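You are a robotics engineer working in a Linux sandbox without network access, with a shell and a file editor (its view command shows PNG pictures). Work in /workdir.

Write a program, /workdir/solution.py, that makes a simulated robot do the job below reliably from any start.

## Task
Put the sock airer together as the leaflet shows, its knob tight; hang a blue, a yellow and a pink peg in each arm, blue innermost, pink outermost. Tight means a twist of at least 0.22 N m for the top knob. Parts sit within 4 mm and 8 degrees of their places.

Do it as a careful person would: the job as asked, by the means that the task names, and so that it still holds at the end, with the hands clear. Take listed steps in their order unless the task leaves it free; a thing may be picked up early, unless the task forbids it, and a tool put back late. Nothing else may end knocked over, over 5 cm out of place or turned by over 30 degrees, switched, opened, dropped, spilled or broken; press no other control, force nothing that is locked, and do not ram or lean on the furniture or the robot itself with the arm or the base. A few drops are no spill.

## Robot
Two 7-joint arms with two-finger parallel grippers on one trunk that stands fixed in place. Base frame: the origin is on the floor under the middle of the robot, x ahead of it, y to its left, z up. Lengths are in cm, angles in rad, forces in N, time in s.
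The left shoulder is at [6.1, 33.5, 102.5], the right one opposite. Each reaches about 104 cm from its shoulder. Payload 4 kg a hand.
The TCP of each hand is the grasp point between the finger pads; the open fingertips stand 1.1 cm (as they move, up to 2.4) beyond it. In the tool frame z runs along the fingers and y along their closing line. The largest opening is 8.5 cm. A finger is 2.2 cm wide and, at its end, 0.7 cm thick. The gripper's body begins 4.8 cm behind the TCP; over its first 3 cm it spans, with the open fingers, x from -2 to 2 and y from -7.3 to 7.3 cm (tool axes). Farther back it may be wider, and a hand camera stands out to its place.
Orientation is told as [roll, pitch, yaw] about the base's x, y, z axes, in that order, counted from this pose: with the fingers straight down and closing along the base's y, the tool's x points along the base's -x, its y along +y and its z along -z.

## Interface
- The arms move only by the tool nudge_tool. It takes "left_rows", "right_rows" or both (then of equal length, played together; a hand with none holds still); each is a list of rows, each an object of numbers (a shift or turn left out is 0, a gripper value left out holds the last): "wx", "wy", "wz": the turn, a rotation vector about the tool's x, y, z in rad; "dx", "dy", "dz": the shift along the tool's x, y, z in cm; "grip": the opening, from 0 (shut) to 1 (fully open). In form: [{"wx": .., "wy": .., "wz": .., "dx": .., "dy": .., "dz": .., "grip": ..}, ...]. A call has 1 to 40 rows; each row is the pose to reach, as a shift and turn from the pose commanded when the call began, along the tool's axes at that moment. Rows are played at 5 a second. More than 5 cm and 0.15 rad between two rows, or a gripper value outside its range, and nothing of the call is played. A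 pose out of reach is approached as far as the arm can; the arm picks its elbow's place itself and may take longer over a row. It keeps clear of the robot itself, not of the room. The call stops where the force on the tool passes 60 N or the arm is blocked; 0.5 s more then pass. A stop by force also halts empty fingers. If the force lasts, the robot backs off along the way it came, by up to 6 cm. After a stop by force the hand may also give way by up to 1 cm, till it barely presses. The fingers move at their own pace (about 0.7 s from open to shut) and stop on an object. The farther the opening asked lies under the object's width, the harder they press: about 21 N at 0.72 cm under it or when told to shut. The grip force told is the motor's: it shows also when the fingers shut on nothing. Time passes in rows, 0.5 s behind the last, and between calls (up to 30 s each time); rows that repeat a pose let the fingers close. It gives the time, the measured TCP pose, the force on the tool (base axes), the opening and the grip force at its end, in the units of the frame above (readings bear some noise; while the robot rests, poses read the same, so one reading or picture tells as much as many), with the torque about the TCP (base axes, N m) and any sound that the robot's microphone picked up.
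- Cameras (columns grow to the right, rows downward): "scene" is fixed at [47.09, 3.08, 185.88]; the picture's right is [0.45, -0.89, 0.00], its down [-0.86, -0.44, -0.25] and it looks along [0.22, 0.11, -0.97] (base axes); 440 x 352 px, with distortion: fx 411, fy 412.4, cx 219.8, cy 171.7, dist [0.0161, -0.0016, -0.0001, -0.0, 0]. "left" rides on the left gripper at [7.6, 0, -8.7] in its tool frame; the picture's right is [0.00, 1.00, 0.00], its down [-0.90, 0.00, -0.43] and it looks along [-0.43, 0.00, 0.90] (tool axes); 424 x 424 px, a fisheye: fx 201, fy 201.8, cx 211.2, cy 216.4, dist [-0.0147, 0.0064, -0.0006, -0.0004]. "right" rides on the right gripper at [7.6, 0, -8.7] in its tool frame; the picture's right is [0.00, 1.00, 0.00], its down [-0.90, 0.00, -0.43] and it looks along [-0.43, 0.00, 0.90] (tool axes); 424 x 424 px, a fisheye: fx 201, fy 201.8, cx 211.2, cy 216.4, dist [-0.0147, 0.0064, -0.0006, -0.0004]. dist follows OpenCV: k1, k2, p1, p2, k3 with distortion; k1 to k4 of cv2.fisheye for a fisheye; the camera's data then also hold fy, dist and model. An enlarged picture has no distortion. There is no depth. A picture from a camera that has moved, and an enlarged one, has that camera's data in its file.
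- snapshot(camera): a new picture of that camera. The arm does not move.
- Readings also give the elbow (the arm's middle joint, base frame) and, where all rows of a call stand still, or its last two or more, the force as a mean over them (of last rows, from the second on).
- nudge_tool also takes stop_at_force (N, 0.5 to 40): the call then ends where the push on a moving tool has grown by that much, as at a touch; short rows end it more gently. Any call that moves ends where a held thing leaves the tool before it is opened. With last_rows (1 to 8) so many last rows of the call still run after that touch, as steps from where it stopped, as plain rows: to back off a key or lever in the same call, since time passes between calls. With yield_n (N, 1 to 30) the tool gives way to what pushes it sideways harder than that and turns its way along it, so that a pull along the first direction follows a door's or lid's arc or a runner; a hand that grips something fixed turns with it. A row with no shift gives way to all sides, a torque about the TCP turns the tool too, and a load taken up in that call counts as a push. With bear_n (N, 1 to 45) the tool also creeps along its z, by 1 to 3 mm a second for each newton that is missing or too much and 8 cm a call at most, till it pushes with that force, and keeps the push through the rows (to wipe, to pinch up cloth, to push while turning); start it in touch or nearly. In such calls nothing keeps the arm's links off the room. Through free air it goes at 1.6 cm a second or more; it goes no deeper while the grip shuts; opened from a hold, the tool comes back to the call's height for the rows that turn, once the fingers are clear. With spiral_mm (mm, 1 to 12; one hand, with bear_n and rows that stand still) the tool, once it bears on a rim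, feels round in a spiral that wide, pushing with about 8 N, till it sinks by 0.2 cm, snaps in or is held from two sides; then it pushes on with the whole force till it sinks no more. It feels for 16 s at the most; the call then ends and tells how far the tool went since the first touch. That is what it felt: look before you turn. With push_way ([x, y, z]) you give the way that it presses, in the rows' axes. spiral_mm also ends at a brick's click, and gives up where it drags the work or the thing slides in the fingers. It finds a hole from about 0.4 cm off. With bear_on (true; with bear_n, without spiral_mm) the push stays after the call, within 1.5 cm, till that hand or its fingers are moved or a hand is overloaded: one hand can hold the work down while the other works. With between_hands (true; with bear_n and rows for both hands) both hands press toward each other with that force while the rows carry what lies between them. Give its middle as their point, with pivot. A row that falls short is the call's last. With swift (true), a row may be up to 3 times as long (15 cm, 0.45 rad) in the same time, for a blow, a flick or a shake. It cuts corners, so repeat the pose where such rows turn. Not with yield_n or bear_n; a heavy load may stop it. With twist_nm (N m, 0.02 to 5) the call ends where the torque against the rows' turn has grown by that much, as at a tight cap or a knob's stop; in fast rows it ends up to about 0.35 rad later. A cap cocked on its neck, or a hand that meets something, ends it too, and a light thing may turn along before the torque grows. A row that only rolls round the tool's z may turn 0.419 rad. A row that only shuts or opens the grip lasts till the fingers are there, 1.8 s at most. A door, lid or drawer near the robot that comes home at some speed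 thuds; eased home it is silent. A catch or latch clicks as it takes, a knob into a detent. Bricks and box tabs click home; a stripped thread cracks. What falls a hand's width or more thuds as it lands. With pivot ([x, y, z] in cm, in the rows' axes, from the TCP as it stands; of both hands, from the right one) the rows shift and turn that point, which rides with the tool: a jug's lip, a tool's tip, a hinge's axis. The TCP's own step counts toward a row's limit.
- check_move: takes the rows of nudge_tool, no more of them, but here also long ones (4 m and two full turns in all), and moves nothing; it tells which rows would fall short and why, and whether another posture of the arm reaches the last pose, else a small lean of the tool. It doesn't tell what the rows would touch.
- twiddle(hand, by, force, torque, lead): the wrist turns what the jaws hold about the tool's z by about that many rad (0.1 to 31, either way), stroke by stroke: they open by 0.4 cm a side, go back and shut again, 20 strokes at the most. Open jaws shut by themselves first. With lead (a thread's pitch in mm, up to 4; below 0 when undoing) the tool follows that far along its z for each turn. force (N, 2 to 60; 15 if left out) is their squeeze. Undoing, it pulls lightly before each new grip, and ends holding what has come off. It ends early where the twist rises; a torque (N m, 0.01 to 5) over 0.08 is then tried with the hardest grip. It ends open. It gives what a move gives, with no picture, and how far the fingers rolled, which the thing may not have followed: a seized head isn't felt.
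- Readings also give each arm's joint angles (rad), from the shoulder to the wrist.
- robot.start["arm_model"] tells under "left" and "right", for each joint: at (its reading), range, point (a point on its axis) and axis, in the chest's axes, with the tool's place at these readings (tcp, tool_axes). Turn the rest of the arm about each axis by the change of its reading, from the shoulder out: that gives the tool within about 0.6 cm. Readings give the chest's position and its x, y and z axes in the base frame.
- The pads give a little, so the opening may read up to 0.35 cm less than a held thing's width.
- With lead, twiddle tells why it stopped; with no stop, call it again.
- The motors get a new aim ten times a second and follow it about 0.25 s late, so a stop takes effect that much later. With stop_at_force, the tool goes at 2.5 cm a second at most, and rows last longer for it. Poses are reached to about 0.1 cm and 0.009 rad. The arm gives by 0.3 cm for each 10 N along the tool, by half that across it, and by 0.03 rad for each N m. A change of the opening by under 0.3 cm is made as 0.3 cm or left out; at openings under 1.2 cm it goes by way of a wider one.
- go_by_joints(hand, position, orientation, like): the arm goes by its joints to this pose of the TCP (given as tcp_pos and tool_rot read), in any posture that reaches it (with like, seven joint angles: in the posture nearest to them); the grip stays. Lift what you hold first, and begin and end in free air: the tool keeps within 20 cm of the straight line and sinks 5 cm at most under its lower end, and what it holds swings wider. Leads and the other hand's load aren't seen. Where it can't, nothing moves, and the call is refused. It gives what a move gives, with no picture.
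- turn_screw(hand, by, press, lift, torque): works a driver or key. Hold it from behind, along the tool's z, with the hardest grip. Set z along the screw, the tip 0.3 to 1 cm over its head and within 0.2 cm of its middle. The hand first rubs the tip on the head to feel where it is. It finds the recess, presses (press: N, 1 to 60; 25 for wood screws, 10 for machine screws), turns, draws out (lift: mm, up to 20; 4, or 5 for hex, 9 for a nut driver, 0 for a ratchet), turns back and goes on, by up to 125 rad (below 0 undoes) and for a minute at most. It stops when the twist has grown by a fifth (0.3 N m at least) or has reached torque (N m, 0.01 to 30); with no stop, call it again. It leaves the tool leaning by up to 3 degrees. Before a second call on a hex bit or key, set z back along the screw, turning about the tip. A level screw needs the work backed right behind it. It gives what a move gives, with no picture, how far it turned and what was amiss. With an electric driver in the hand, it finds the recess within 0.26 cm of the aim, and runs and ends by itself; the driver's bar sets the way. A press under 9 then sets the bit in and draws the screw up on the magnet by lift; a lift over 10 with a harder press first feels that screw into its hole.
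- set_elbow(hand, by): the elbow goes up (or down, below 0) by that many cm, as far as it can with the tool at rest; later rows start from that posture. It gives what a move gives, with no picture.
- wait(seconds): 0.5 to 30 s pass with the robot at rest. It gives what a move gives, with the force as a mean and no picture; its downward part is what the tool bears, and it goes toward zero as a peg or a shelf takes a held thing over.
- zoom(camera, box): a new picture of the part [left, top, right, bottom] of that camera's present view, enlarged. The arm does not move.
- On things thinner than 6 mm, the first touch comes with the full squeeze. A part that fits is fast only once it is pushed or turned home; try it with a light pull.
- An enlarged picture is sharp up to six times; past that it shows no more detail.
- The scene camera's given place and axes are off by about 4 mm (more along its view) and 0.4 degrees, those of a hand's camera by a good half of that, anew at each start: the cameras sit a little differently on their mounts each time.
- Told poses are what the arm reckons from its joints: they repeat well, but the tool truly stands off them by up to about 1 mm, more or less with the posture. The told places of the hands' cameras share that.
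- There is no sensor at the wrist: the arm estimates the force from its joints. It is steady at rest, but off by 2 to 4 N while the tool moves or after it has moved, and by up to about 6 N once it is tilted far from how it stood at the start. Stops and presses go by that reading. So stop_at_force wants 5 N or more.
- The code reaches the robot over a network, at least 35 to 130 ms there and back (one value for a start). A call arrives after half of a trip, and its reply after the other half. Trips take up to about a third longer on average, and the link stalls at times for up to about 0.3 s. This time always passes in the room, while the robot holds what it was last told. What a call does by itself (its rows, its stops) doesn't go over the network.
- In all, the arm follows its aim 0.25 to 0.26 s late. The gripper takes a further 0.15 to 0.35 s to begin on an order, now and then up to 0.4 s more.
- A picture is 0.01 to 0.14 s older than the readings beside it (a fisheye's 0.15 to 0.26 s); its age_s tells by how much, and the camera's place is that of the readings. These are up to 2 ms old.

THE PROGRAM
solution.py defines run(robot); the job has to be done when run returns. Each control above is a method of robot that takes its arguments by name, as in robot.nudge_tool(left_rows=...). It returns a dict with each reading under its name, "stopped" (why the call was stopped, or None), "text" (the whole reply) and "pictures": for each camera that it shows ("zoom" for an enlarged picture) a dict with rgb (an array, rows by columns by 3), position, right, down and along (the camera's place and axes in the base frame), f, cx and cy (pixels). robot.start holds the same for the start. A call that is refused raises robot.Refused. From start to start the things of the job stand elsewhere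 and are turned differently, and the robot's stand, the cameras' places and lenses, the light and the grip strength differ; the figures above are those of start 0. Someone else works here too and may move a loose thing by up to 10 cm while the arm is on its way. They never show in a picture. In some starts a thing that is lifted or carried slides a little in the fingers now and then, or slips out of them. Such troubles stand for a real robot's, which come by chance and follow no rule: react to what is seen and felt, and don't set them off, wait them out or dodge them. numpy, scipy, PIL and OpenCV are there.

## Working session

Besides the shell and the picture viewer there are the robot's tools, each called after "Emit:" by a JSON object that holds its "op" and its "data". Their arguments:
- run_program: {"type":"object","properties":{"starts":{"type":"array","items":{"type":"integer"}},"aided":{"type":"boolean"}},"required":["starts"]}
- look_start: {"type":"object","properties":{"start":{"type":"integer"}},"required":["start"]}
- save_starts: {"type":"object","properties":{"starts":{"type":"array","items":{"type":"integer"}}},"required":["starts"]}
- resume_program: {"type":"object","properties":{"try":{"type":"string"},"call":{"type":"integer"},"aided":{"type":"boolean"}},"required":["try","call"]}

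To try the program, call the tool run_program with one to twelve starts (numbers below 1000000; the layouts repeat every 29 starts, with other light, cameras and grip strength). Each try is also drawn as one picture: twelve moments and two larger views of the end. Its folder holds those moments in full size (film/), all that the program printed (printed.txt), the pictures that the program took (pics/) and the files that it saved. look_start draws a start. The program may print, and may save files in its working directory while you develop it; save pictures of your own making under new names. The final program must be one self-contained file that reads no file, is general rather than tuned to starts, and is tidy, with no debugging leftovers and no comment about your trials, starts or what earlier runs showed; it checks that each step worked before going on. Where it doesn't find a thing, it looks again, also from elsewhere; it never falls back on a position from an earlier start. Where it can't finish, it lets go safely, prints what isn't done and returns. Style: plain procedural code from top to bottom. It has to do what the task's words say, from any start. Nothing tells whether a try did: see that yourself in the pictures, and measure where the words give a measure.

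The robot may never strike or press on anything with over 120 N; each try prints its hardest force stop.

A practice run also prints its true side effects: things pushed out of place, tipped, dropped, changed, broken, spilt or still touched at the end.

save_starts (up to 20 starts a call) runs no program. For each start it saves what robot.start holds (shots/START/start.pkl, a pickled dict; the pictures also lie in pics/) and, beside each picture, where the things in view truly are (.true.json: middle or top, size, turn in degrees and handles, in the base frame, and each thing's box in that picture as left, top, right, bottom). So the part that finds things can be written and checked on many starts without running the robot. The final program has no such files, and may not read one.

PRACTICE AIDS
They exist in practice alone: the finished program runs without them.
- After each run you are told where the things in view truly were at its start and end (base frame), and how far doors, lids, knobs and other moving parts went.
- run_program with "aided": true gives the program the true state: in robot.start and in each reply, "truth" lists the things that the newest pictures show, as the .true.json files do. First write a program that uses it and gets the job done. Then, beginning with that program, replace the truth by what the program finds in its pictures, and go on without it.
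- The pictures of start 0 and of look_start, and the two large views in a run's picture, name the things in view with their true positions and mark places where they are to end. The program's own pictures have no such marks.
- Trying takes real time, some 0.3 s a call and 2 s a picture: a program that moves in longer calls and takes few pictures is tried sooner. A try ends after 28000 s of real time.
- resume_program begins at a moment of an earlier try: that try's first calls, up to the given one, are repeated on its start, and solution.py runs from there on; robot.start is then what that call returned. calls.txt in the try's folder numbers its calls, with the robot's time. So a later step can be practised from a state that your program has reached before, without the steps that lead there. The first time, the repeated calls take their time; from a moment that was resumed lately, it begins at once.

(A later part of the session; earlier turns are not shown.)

```bash
cd /workdir; cat src/40_survey.py
```

```text
# ---------------------------------------------------------------- finding the things

# The ways in which each kind of thing can lie, as turns from upright.
RESTS = {"board": [0 * X], "foot": [0 * X], "post": [angle * DEG * X for angle in (90, 80, 100, 0)],
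         "hub": [0 * X, 90 * DEG * X], "arm": [k * 45 * DEG * X for k in range(8)], "knob": [0 * X, 90 * DEG * X],
         "peg": [90 * DEG * X, 90 * DEG * Y, 0 * X]}
FLAT = (10, 10, 0.01, 0.001, 0.001, 0.5)
TUMBLED = (10, 10, 1.0, 0.3, 0.3, 0.5)
UNROLLED = (1, 1, 1, 0.002, 0.2, 0.2)
STANDING = (1, 1, 0.03, 0.01, 0.01, 0.05)
LEANING = (1, 1, 0.2, 0.15, 0.15, 0.1)
SEEN, CLEARLY_SEEN = 0.38, 0.55
TABLE_TOP = boxes((-100, 200, -200, 200, TABLE - 50, TABLE))


def things(*statuses, kind=None):
    return [thing for thing in state["things"] if thing["status"] in statuses and kind in (None, thing["kind"])]


def add_thing(kind, colour, where=np.eye(4), status="missing"):
    name = f"{colour} peg" if kind == "peg" else kind
    state["things"].append({"number": len(state["things"]), "name": name, "kind": kind, "colour": colour,
                            "pose": where, "status": status, "standing": kind in ("peg", "post"),
                            "host": None, "misses": 0})


def layers_for(thing, view):
    """The view tinted for a thing and its pegs; the post, and whatever is held, take on the colours round them."""
    if thing["kind"] == "peg":
        return tinted(view, thing["colour"], 0.08 if thing["status"] == "held" else 0.02)
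    if thing["kind"] == "post" or thing["status"] == "held":
        return tinted(view, "any")
    pegs = [layers_for(peg, view) for peg in things("fitted", kind="peg") if peg["host"] is thing]
    return np.max([tinted(view, thing["colour"], {"knob": 0.2, "arm": 0.08}.get(thing["kind"], 0.02))] + pegs, 0)


def solids_of(group, key="solids"):
    return np.concatenate([NO_BOXES] + [placed(thing["pose"], SHAPES[thing["kind"]][key]) for thing in group])


def limbs(hand):
    """Boxes round one of the robot's arms and its gripper."""
    joints = [SHOULDER[hand], reading(hand, "elbow"), SHOULDER[hand] + wrist_of(hand, tool(hand))]
    links = [placed(pose(a, turn(turn_onto(Z, unit(b - a)))), boxes((-5, 5, -5, 5, -5, length(b - a) + 5)))
             for a, b in zip(joints, joints[1:])]
    return np.concatenate(links + [placed(tool(hand), hand_solids(reading(hand, "opening")))])


def present_but(*subjects):
    return [thing for thing in things("loose", "fitted", "held") if thing not in subjects]


def screened(view, *subjects):
    """The view, knowing of all that may hide the subjects in it."""
    robot = [placed(tool(hand), finger_screens(reading(hand, "opening"))) if hand == view["camera"] else limbs(hand)
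             for hand in HANDS]
    view["blockers"] = np.concatenate([TABLE_TOP, solids_of(present_but(*subjects), "core")] + robot)
    return view


def blank_view(eye, blockers):
    """A view without a picture, wide enough for anything, to tell what an eye would see."""
    return {"pose": eye, "f": 1.0, "centre": np.full(2, 50.0), "rgb": np.zeros((100, 100)), "blockers": blockers}


def in_sight(thing, view):
    """The share of a thing's edges that nothing hides in the view."""
    shown, total = (len(visible_edges(SHAPES[thing["kind"]], thing["pose"], one)[0])
                    for one in (screened(view, thing), blank_view(view["pose"], NO_BOXES)))
    return shown / max(total, 1)


def lowest(kind, where):
    return corners(placed(where, SHAPES[kind]["solids"]))[..., 2].min()


def laid(kind, where, view, ground):
    """The pose, shifted along the line of sight until the thing's lowest point is at that height."""
    sight = apply(where, SHAPES[kind]["middle"]) - view["pose"][:3, 3]
    return shifted(where, sight * (ground - lowest(kind, where)) / sight[2])


def supported(kind, where, view):
    """The poses near this one, along the line of sight, in which the thing lies on top of something."""
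    solids, tops = SHAPES[kind]["solids"], corners(view["blockers"])[..., 2].max(1).round(2)
    poses = {top: laid(kind, where, view, top + 0.04) for top in set(tops) if abs(top - lowest(kind, where)) < 4}
    return [one for top, one in poses.items()
            if clearance(placed(one, solids), view["blockers"][tops == top]) < 0.1
            and clearance(placed(one, solids), view["blockers"][tops < top + 2]) > -0.6] or [where]


def levelled(kind, where):
    """The pose, turned about the thing's middle until it lies on a face; an arm is only rolled, a peg's tip sinks."""
    up = unit(where[2, :3] * (kind != "arm", 1, 1))
    face = np.sign(up) * (np.arange(3) == np.abs(up).argmax())
    middle = pose(SHAPES[kind]["middle"])
    return where @ middle @ pose(rotation=turn(turn_onto(face + 0.065 * Z * (kind == "peg"), up))) @ inverse(middle)


def turned_right(match, view, layers):
    """Of the four ways in which an arm's bar fills one place, that which the view and its supports bear out."""
    halves = [np.r_[boxes((-6.8, 0, -1.1, 1.1, -0.4, 0.4)), SHAPES["arm"]["solids"][1:]],
              boxes((-1.2, 6.8, -1.1, 1.1, -0.4, 0.4))]
    doubt = 0.01 * apart(view["pose"], match.pose)[0]

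    def merit(way):
        offs = [abs(clearance(placed(way.pose, half), view["blockers"])) for half in halves]
        return way.evidence - sum(max(off - doubt, 0) / doubt for off in offs)

    flips = [pose(rotation=turn(np.pi * axis)) for axis in (0 * X, X, Y, Z)]
    return max((rated(SHAPES["arm"], match.pose @ flip, view, layers) for flip in flips), key=merit)


def grounded(kind, match, view):
    """The match, shifted a little along the line of sight until the thing rests on what is under it."""
    sight = match.pose[:3, 3] - view["pose"][:3, 3]
    poses = [shifted(match.pose, share * sight) for share in np.linspace(0.016, -0.016, 25)]
    free = gaps(placed(poses, SHAPES[kind]["solids"]), view["blockers"], 1).reshape(25, -1).min(1) > 0.02
    return match if free[0] or not free.any() else match._replace(pose=poses[free.argmax()])


def locate_resting(kind, guesses, view, layers, span):
    """Like locate, for a part that lies flat unless the view clearly tells otherwise."""
    model = SHAPES[kind]
    free = locate(model, guesses, view, layers, span, TUMBLED)
    if kind == "arm":
        free = turned_right(free, view, layers)
        flat = grounded(kind, locate(model, [levelled(kind, free.pose)], view, layers, 0.2, UNROLLED, free.pose), view)
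    else:
        flat = locate(model, supported(kind, levelled(kind, free.pose), view), view, layers, 0.3, FLAT)
    sunk = lowest(kind, free.pose) < TABLE - 0.15 - 0.01 * apart(view["pose"], free.pose)[0]
    return flat if sunk or flat.evidence > 0.94 * free.evidence - 0.4 else grounded(kind, free, view)


def locate_lying(kind, guesses, view, layers, span):
    """Like locate, for any loose thing. A board's two ribs look alike, and so do a knob's sides but for its hole."""
    if kind == "board":
        rough = locate(SHAPES[kind], guesses, view, layers, span, FLAT).pose
        guesses, span = [rough @ pose(x * X) for x in (0, -7.1, 7.1)], 1.5
    if kind in ("board", "foot"):
        return locate(SHAPES[kind], guesses, view, layers, span, FLAT)
    match = locate_resting(kind, guesses, view, layers, span)
    if kind != "knob" or abs(match.pose[2, 2]) < 0.7:
        return match
    flipped = locate_resting(kind, [match.pose @ pose(2.2 * Z, turn(np.pi * X))], view, layers, 1.0)
    inverted, upright = sorted([match, flipped], key=lambda one: one.pose[2, 2])
    hole, face = (sample(view["rgb"], project(view, apply(inverted.pose, circle(radius, 0, 12)))[None]).mean(-1)
                  for radius in (0.25, 0.95))
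    return inverted if hole.mean() < 0.8 * face.min() else upright


def lying_near(kind, point, view, layers, span):
    """The best match for a thing that shows near a point and lies in any way, be it on top of the airer."""
    model, arms = SHAPES[kind], solids_of(things("fitted", kind="arm"))
    grounds = [TABLE if kind in ("board", "foot") else BOARD]
    if clearance(placed(laid(kind, pose(point - model["middle"]), view, ARMS_TOP), model["solids"]), arms) < 3:
        grounds.append(ARMS_TOP)
    yaws = np.linspace(0, 2 * np.pi, int(7 * model["radius"]), endpoint=False)
    matches = []
    for ground, rests in itertools.product(grounds, [RESTS[kind]] if kind == "arm" else zip(RESTS[kind])):
        rotations = [turn(Z * yaw) @ turn(rest) for rest in rests for yaw in yaws]
        guesses = [laid(kind, pose(point - one @ model["middle"], one), view, ground) for one in rotations]
        matches.append(locate_lying(kind, guesses, view, layers, span))
    return max(matches, key=lambda match: match.evidence)


def find_again(thing, view, thorough=False):
    """Measures a loose thing near its last place; tells whether it is there."""
    kind, layers, view = thing["kind"], layers_for(thing, view), screened(view, thing)
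    middle = apply(thing["pose"], SHAPES[kind]["middle"])
    if thing["standing"]:
        match = locate(SHAPES[kind], [thing["pose"]], view, layers, 1.5, STANDING)
        if match.share < CLEARLY_SEEN and view["camera"] != "scene":
            leaning = locate(SHAPES[kind], [thing["pose"]], view, layers, 1.5, LEANING)
            match = leaning if leaning.share > match.share + 0.12 else match
    else:
        turns = {"arm": RESTS["arm"], "peg": [0 * Z, 90 * DEG * Z]}.get(kind, [0 * Z])
        match = locate_lying(kind, [thing["pose"] @ pose(rotation=turn(one)) for one in turns], view, layers, 1.5)
        if thorough and kind not in ("board", "foot") and (kind != "arm" or match.share < 0.6):
            other = lying_near(kind, middle, view, layers, 2.5)
            match = other if other.evidence > 1.1 * match.evidence + 0.5 else match
    moved = length(apply(match.pose, SHAPES[kind]["middle"]) - middle) > 0.7
    found = match.share > (CLEARLY_SEEN if moved else SEEN)
    if found:
        thing["pose"] = match.pose
    return found


def blot(view, layers, solids):
    """Takes the colour out of the view where the solids are."""
    mask = np.ones(layers.shape[:2], np.uint8)
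    for outline in project(view, corners(solids)):
        cv2.fillConvexPoly(mask, cv2.convexHull(np.clip(outline, -9999, 9999).astype(np.int32)), 0)
    layers[..., 3] *= mask


def patches(layers):
    return cv2.morphologyEx((layers[..., 3] > 0.5).astype(np.uint8), cv2.MORPH_OPEN, np.ones((5, 5), np.uint8))


def clutter(view, colour, leeway):
    """Where the view shows what had that colour from the start, without being one of the parts."""
    first = state["first view"]
    layers = tinted(first, colour, leeway)
    blot(first, layers, grown(solids_of(thing for thing in first["things"] if thing["colour"] == colour), 2.0))
    square = rectangle(5, 5, TABLE, *view["point"][:2])
    warp = cv2.getPerspectiveTransform(*(project(one, square).astype(np.float32) for one in (first, view)))
    return cv2.warpPerspective(cv2.dilate(patches(layers), np.ones((13, 13), np.uint8)), warp, view["rgb"].shape[1::-1])


def blobs(view, mask, kind):
    """Where on the table patches of colour lie that could be a thing of that kind."""
    eye = view["pose"]
    area = {"board": 600, "foot": 170, "hub": 24, "arm": 18, "knob": 12, "peg": 5, "post": 20}[kind]
    found = []
    for contour in cv2.findContours(mask, cv2.RETR_LIST, cv2.CHAIN_APPROX_SIMPLE)[0]:
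        centre, sides, _ = cv2.minAreaRect(contour)
        ray = eye[:3, :3] @ np.r_[(centre - view["centre"]) / view["f"], 1]
        point = eye[:3, 3] + ray * (BOARD + 1 - eye[2, 3]) / min(ray[2], -0.05)
        scale = pixel_scale(view, point)
        if 0.3 < cv2.contourArea(contour) / scale ** 2 / area < 12 and (kind == "board" or on_table(point)):
            found.append((point, np.clip(abs(max(sides) / scale / 2 - SHAPES[kind]["radius"]) + 1.5, 2, 12)))
    return found


def on_table(point):
    places = [apply(inverse(board["pose"]), point) for board in things("loose", kind="board")]
    return any(abs(x) < 36 and -12 < y < 42 for x, y, _ in places)


def seek(group, view, leeway):
    """Looks all over the view for missing things that are alike."""
    kind, colour = group[0]["kind"], group[0]["colour"]
    layers = tinted(view, colour, leeway)
    blot(view, layers, grown(solids_of(t for t in things("loose", "fitted") if t["colour"] == colour), 0.35))
    fresh = 1 - clutter(view, colour, leeway) if "first view" in state else 1
    for thing in group:
        best = Match(0, SEEN, None)
        for point, span in blobs(view, fresh * patches(layers), kind):
            best = max(best, lying_near(kind, point, screened(view), layers, span), key=lambda match: match.share)
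            if best.share > 0.62:
                break
        if best.pose is None:
            return
        thing.update(pose=best.pose, status="loose", standing=False)
        blot(view, layers, grown(solids_of([thing]), 0.35))


def seek_standing(group, view):
    """Looks for pegs in the racks, or for the post in its stand."""
    kind, layers = group[0]["kind"], layers_for(group[0], view)
    places = [board["pose"] @ place for board in things("loose", kind="board") for place in HOLDERS[kind]]
    matches = [locate(SHAPES[kind], [place], screened(view), layers, 0.7, STANDING) for place in places
               if all(apart(place, thing["pose"])[0] > 2 for thing in things("loose", kind=kind))]
    for thing, match in zip(sorted(group, key=lambda one: not one["standing"]), sorted(matches, key=lambda one: -one.share)):
        if match.share > (SEEN if thing["standing"] else CLEARLY_SEEN):
            thing.update(pose=match.pose, status="loose", standing=True)


def relocate(thing, where):
    """Notes a new pose of a thing; what is fitted on it goes along."""
    for guest in things("fitted"):
        if guest["host"] is thing:
            relocate(guest, where @ inverse(thing["pose"]) @ guest["pose"])
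    thing["pose"] = where


def lose(thing):
    """Notes that a thing is gone, with all that was fitted on it."""
    for guest in things("fitted"):
        if guest["host"] is thing:
            lose(guest)
    for seat in state["seats"]:
        if seat["part"] is thing:
            seat.update(part=None, done=False)
    thing.update(status="missing", host=None, pose=np.eye(4), standing=False, misses=0)


def find_airer(view):
    """Measures what is built so far as one body, wherever it may have been pushed."""
    built = things("fitted")
    foot = built[0]["pose"]
    model = joined([(SHAPES[thing["kind"]], inverse(foot) @ thing["pose"]) for thing in built])
    layers = np.maximum(tinted(view, "white"), tinted(view, "mint"))
    for span, yaws in ((1.5, [0]), (12, np.arange(-45, 45, 4) * DEG)):
        match = locate(model, [foot @ spin(yaw) for yaw in yaws], screened(view, *built), layers, span, FLAT)
        if match.share > SEEN:
            relocate(built[0], match.pose)
            return


def missing(name):
    return [thing for thing in things("missing") if thing["name"] == name]


def survey(view, leeway=0.0):
    """Measures anew the things that the view shows well, and seeks the missing ones in it."""
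    if things("fitted") and in_sight(things("fitted")[0], view) > 0.3:
        find_airer(view)
    for thing in things("loose"):
        shown = in_sight(thing, view)
        if shown > 0.4 and not find_again(thing, view, True) and shown > 0.6:
            thing["status"] = "missing"
    for name in dict.fromkeys(thing["name"] for thing in things("missing")):
        if missing(name)[0]["kind"] in HOLDERS:
            seek_standing(missing(name), view)
        if missing(name):
            seek(missing(name), view, leeway)


def find_leaflet(view):
    """Boxes round the leaflet, which leans back from where the bare wood behind the boards ends."""
    depths, wood, parts = np.arange(34, 52, 0.5), tinted(view, "brown", 0.14), grown(solids_of(things("loose")), 0.5)
    spans = []
    for x in range(-45, 45, 9):
        strip = apply(bench_frame(), [(x + aside, y, TABLE - BOARD) for y in depths for aside in range(-2, 12)])
        bare = (sample(wood, project(view, strip)[None])[0, :, 3] > 0.5) | hidden(strip, view["pose"][:3, 3], parts)
        front = depths[bare.reshape(len(depths), -1).mean(1) < 0.85].min(initial=depths[-1]) - 1
        spans += [(x, x + 9, front, 70, -1, 10), (x, x + 9, front + 3.5, 70, -1, 45)]
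    return placed(bench_frame(), boxes(*spans))


def balance(view, values, hue):
    """Sets the camera's colours so that the bulk of those pixel values get that hue."""
    green, blue = np.median(chroma(values), 0)[:2] - hue
    gains = np.exp([green, 0, green - blue]).astype(np.float32)
    state["gains"][view["camera"]] *= gains
    view["rgb"] *= gains
    view.pop("chroma", None)


def balance_by_boards(view):
    """Unlike the table, the boards keep their hue in glaring light."""
    grid = [(x, y, 0) for x in range(-11, 12) for y in range(1, 26)]
    pixels = project(view, np.concatenate([apply(board["pose"], grid) for board in things("loose", kind="board")]))
    hue = (-0.275, -0.65) if view["camera"] == "scene" else (-0.265, -0.595)
    balance(view, sample(view["rgb"], pixels[in_picture(view, pixels)][None])[0], hue)


def side_by_side(first, second):
    """Whether two matches can be the boards."""
    offset = inverse(first.pose) @ second.pose
    seen = min(first.share, second.share) > SEEN
    return seen and abs(offset[0, 3]) > 35 and abs(offset[1, 3]) < 20 and offset[0, 0] > np.cos(30 * DEG)


def find_boards(view):
    """Finds the boards; for a first guess at the colours, they have the warmest hue in the view's middle."""
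    middle = slice(int(0.3 * len(view["rgb"])), int(0.7 * len(view["rgb"])), 4)
    values = view["rgb"][middle, middle].reshape(-1, 3)
    balance(view, values[chroma(values)[:, 1].argsort()[:len(values) // 6]], (-0.28, -0.67))
    matches = []
    for leeway in (0, -0.04, 0.04, -0.08, 0.08, 0.12):
        layers = tinted(view, "brown", leeway)
        matches += [lying_near("board", point, screened(view), layers, span)
                    for point, span in blobs(view, patches(layers), "board")]
        pairs = [pair for pair in itertools.combinations(matches, 2) if side_by_side(*pair)]
        if pairs:
            best = max(pairs, key=lambda pair: pair[0].evidence + pair[1].evidence)
            for board, match in zip(missing("board"), best):
                board.update(pose=match.pose, status="loose")
            return
    raise Setback("the boards with the parts are not to be seen")


def align(view, model, where, span, slack, depths=(0,)):
    """Corrects the camera's place by how far a model whose pose is known seems to be off."""
    eye = camera_pose(view["camera"])
    guesses = [shifted(where, depth * eye[:3, 2]) for depth in depths]
    match = locate(model, guesses, view, tinted(view, "any"), span, slack, eye)
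    if match.share > SEEN:
        state["correction"][view["camera"]] @= inverse(eye) @ where @ inverse(match.pose) @ eye
        view["pose"] = where @ inverse(match.pose) @ view["pose"]
    return match.share


def list_things():
    state["things"] = []
    for kind, colour, count in (("board", "brown", 2), ("foot", "white", 1), ("post", "white", 1),
                                ("hub", "white", 1), *(("peg", colour, 4) for colour in SLOTS),
                                ("arm", "mint", 4), ("knob", "dark", 1)):
        for _ in range(count):
            add_thing(kind, colour)
```

```bash
cd /workdir; cat src/60_move.py
```

```text
# ---------------------------------------------------------------- moving about

HEIGHTS = (0, 82, 88, 94, 100, 106, 112)


def body_of(hand):
    """A gripper and its load as boxes in the tool's frame."""
    load = state["load"][hand]
    carried = placed(load["hold"], SHAPES[load["part"]["kind"]]["solids"]) if load else NO_BOXES
    return np.r_[hand_solids(reading(hand, "opening")), carried]


def cheapest_path(hand, paths, onward=0):
    """Of several paths, that which is short, easy on the arm, clear of everything and safe for a load, and its cost.

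    onward tells for how many poses the tool will go on as high and as near the table's edge as it ends.
    """
    other = OTHER[hand]
    body, solids = body_of(hand), np.r_[obstacles(), limbs(other)[:2], placed(tool(other), body_of(other))]

    def costs(path):
        room = gaps(placed(path, body), solids, 2.5).reshape(len(path), -1).min(1)
        risk = 0.3 * exposure(path) + 0.001 * (path[:, 2, 3] - TABLE) if state["load"][hand] else 0
        return 0.02 + 0.1 * (2.5 - room) ** 3 + 10 * (room < 0) + 0.02 * np.minimum(strain(hand, path), 100) + risk

    path, each = min(((path, costs(np.array(path))) for path in paths),
                     key=lambda pair: pair[1].sum() + onward * pair[1][-1])
    return path, each.sum()


def ways_out(hand, start, height, afar):
    """Paths that back off along the tool and rise to a height; a load that goes afar may first go aside, and sink."""
    offsets = [-back * start[:3, 2] for back in (0, 7, 14)]
    if afar:
        asides = (0, 20, -20) if start[2, 3] > height + 3 > TABLE else (0,)
        offsets += [bench_frame()[:3, :3] @ (aside, inward, 1.5) for aside in asides for inward in (5, 9, 14)]
    paths = []
    for offset in offsets:
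        bend = drawn_in(hand, shifted(start, offset))
        top = drawn_in(hand, shifted(bend, Z * max(height - bend[2, 3], -30 * (length(offset) > 20))))
        paths.append([start] + steps(start, bend, 1) + steps(bend, top, 1))
    return paths


def route(hand, goal, heights):
    """The three legs, out, across and in, of the best way to a pose."""
    start, best, least = state["aim"][hand], None, np.inf
    afar = bool(state["load"][hand]) and apart(start, goal)[0] > 15
    for height in heights:
        (up, first), (down, last) = (cheapest_path(hand, ways_out(hand, end, height, afar), 30 * afar)
                                     for end in (start, goal))
        if first + last < least:
            across, middle = cheapest_path(hand, [sweep(hand, up[-1], down[-1], way) for way in (False, True)])
            if first + middle + last < least:
                best, least = (up, across, down[::-1]), first + middle + last
    return best


def travel_by_joints(hand, goal):
    """Rises, swings over and comes down again; tells whether that worked."""
    up, _, down = route(hand, goal, HEIGHTS[-1:])
    follow(hand, thinned(up))
    across = tool(hand)[2, 3] > 100 and swing_over(hand, down[0])
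    if not across and tool(hand)[2, 3] > 100 and swing_over(hand, shifted(rest_pose(hand, 45 * DEG), 6 * Z)):
        across = swing_over(hand, down[0])
    return across and follow(hand, down[:1] + thinned(down))


def travel_by_rows(hand, goal):
    up, across, down = route(hand, goal, HEIGHTS)
    rows = sum((thinned(leg) + leg[-1:] for leg in (up, across, down) if len(leg) > 3 or leg is across), [])
    within_reach = np.isfinite(strain(hand, np.array(across)))
    return within_reach[within_reach[:15].argmax():].all() and follow(hand, rows)


def travel(hand, goal):
    """Takes the tool to a pose; an arm that is contorted, or can't follow the way there, goes by its joints."""
    ways = (travel_by_joints, travel_by_rows) if is_contorted(hand) else (travel_by_rows, travel_by_joints)
    if not any(way(hand, goal) for way in ways):
        raise Setback(f"the {hand} hand did not get where it was sent")
    slide(hand, goal)


def settle(hand, goal):
    """Goes a short way to a pose, and corrects the aim until the readings agree with it."""
    slide(hand, goal, 1.2)
    for _ in range(2):
        distance, angle = apart(goal, tool(hand))
        if distance > 0.03 or angle > 0.004:
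            follow(hand, [state["aim"][hand] @ inverse(tool(hand)) @ goal] * 3)


def withdraw(hand, distance, step=1.1):
    """Takes a hand slowly up, or back along the tool, whichever keeps it clearer of the things round it."""
    start = state["aim"][hand]
    ends = [drawn_in(hand, shifted(start, distance * unit(share * Z - (1 - share) * start[:3, 2])))
            for share in (0, 0.5, 1)]
    glide(hand, cheapest_path(hand, [steps(start, end, step) for end in ends])[0])


def park(hand, outward=85 * DEG):
    if apart(rest_pose(hand, outward), tool(hand))[0] > 2:
        travel(hand, rest_pose(hand, outward))


# ---------------------------------------------------------------- looking closely

ON_MOUNT = (0.3, 0.3, 0.3, 0.005, 0.005, 0.005)
IN_FINGERS = (0.2, 0.04, 0.2, 0.005, 0.1, 0.005)
SLIPPED = (0.8, 0.04, 0.8, 0.01, 0.1, 0.01)
COCKED = (0.8, 0.2, 0.8, 0.15, 0.1, 0.15)
OFFERED = (0.4, 0.3, 0.4, 0.05, 0.1, 0.05)
ROLLED = (0.1, 0.1, 0.1, 0.1, 0.01, 0.003)
BUILT = (0.5, 0.5, 0.06, 0.015, 0.015, 0.08)
IN_SEAT = (0.08, 0.08, 0.5, 0.02, 0.02, 0.08)
HANGING = (0.08, 0.08, 0.5, 0.09, 0.09, 0.08)


def close_up(hand, thing, wider=0.0):
    """A view by the hand's camera that just holds a thing, or is wider by an angle."""
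    eye, solids = camera_pose(hand)[:3, 3], solids_of([thing])
    rays = unit(corners(grown(solids, 1.0)).reshape(-1, 3) - eye)
    outermost = rays[(rays @ rays.mean(0)).argmin()]
    centre = unit(outermost + rays[(rays @ outermost).argmin()])
    angle = max(0.9 * np.arccos((rays @ centre).min()), 3.8 / length(corners(solids) - eye).min())
    return look(hand, eye + centre, np.tan(min(angle + wider, 0.75)))


def overlook(hand, point, leeway=0.0):
    """Surveys the table round a point with a hand's camera."""
    park(OTHER[hand])
    travel(hand, viewpoint(hand, point - 9 * turn(Z * heading_of(hand, point)) @ X))
    grip(hand, FULL_OPENING)
    survey(look(hand, point, 25, 16), leeway)


def align_by_fingers(hand, point):
    """Finds how the hand's camera sits on its mount, from the open fingers; gives the share of them that it saw."""
    park(OTHER[hand])
    grip(hand, FULL_OPENING)
    travel(hand, viewpoint(hand, point))
    balance_by_boards(look(hand, point, 25, 8))
    view = look(hand, apply(tool(hand), -Z), 6.3, 31.7)
    return align(view, SHAPES["fingers"], tool(hand), 1.0, ON_MOUNT, np.arange(-1.2, 1.3, 0.3))


def measure_loose(hand, part):
    if not find_again(part, close_up(hand, part)) and not find_again(part, close_up(hand, part, 0.2), True):
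        part["status"] = "missing"
        raise Setback(f"the {part['name']} is not where it was")


def note_hold(part, match):
    if match.share > SEEN:
        holder = holder_of(part)
        part["pose"], state["load"][holder]["hold"] = match.pose, inverse(tool(holder)) @ match.pose


def measure_load(hand, part, may_swing=True):
    """Finds with a hand's camera how a part sits in the fingers; the more it has slid, the clearer that must be."""
    holder, model, before = holder_of(part), SHAPES[part["kind"]], part["pose"]
    pads = tool(holder) @ pose((fingertip(state["load"][holder]["width"]) - 0.7) * Z)
    view = screened(close_up(hand, part), part)
    slack, layers = IN_FINGERS if hand == holder else OFFERED, layers_for(part, view)
    match = rated(model, fit(model, before, view, before, slack, pads, (6, 4, 2.5, 2)), view, layers)
    moved = locate(model, [before], view, layers, 0.7, slack, pads)
    if moved.share > match.share + 0.035 and moved.evidence > match.evidence + 0.3:
        match = moved
    if may_swing and match.share < CLEARLY_SEEN:
        view = screened(close_up(hand, part, 0.2), part)
        guesses = [turned_about(pads, Y * swing, before) for swing in np.linspace(-1.5, 1.5, 31)]
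        slack = COCKED if reading(holder, "opening") > state["load"][holder]["width"] + 0.07 else SLIPPED
        swung = locate(model, guesses, view, tinted(view, part["colour"], 0.06), 2.0, slack, pads)
        old, new = (rated(model, one.pose, view, layers_for(part, view)) for one in (match, swung))
        if new.share > max(old.share, match.share) + 0.12 and new.evidence > max(old.evidence, match.evidence) + 1.4:
            match = new
    note_hold(part, match)


def measure_tenon(hand, arm):
    """The pads leave an arm rolled as it lay; its tenon, where the camera sees it, tells by how much."""
    root = arm["pose"] @ pose(TENON * X)
    if apply(inverse(root), camera_pose(hand)[:3, 3])[0] < -2.5:
        view = screened(look(hand, apply(root, -0.5 * Z), 5.0), arm)
        view.update(rgb=view["rgb"][100:300, 100:300].copy(), centre=view["centre"] - 100)
        guesses = [turned_about(root, X * roll, arm["pose"]) for roll in (0, -0.07, 0.07)]
        match = locate(SHAPES["arm"], guesses, view, tinted(view, "mint", 0.1), 0.2, ROLLED, root)
        if apart(match.pose, arm["pose"])[1] < 0.16:
            note_hold(arm, match)


def not_found(part, surely=False):
    """A fitted part that isn't seen or felt in its place is a setback; the third time in a row it counts as gone."""
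    part["misses"] += 1
    if surely or part["misses"] > 2:
        lose(part)
    raise Setback(f"the {part['name']} is not in its place")


def host_shape(seat):
    """The shape that tells where a seat is, and the things that it is made of."""
    host = seat["host"]
    pieces = [(host["part"], np.eye(4))]
    if host["name"] == "hub":
        pieces.append((host["host"]["part"], inverse(host["offset"])))
    if host["name"] == "arm":
        pieces += [(slot["part"], slot["offset"]) for slot in state["seats"] if slot["host"] is host and slot["done"]]
    return joined([(SHAPES[part["kind"]], offset) for part, offset in pieces]), [part for part, _ in pieces]


def measure_host(hand, seat):
    """Measures the part that has the seat."""
    model, pieces = host_shape(seat)
    host, slender = pieces[0], pieces[0]["kind"] == "post"
    if slender:
        measure_host(hand, seat["host"])
    yaw = np.arctan2(host["pose"][1, 0], host["pose"][0, 0])
    guess = pose([*host["pose"][:2, 3], seat["host"]["height"]], turn(Z * yaw))
    view = screened(close_up(hand, host), *pieces)
    match = locate(model, [guess], view, layers_for(host, view), 0.2 if slender else 1.0, BUILT, guess)
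    if match.share < SEEN:
        not_found(host)
    host["misses"] = 0
    relocate(host, match.pose)


def height_in_seat(hand, part, seat):
    """How far a part that has been let go stands above its place; infinite where it isn't seen there."""
    measure_host(hand, seat["host"] if part["kind"] == "hub" else seat)
    kind, home = part["kind"], seat_pose(seat)
    view = screened(close_up(hand, part), part)
    yaws = np.arange(0, 60, 15) * DEG if kind == "knob" else [0]
    guesses = [home @ pose(rise * Z) @ spin(yaw) for rise in np.arange(0, ENTRY[kind], 0.5) for yaw in yaws]
    slack, about = (HANGING, home @ pose(MOUTH[kind])) if kind == "peg" else (IN_SEAT, home)
    match = locate(SHAPES[kind], guesses, view, layers_for(part, view), 0.4, slack, about)
    return max(apply(inverse(home), match.pose[:3, 3])[2], 0) if match.share > SEEN else np.inf
```

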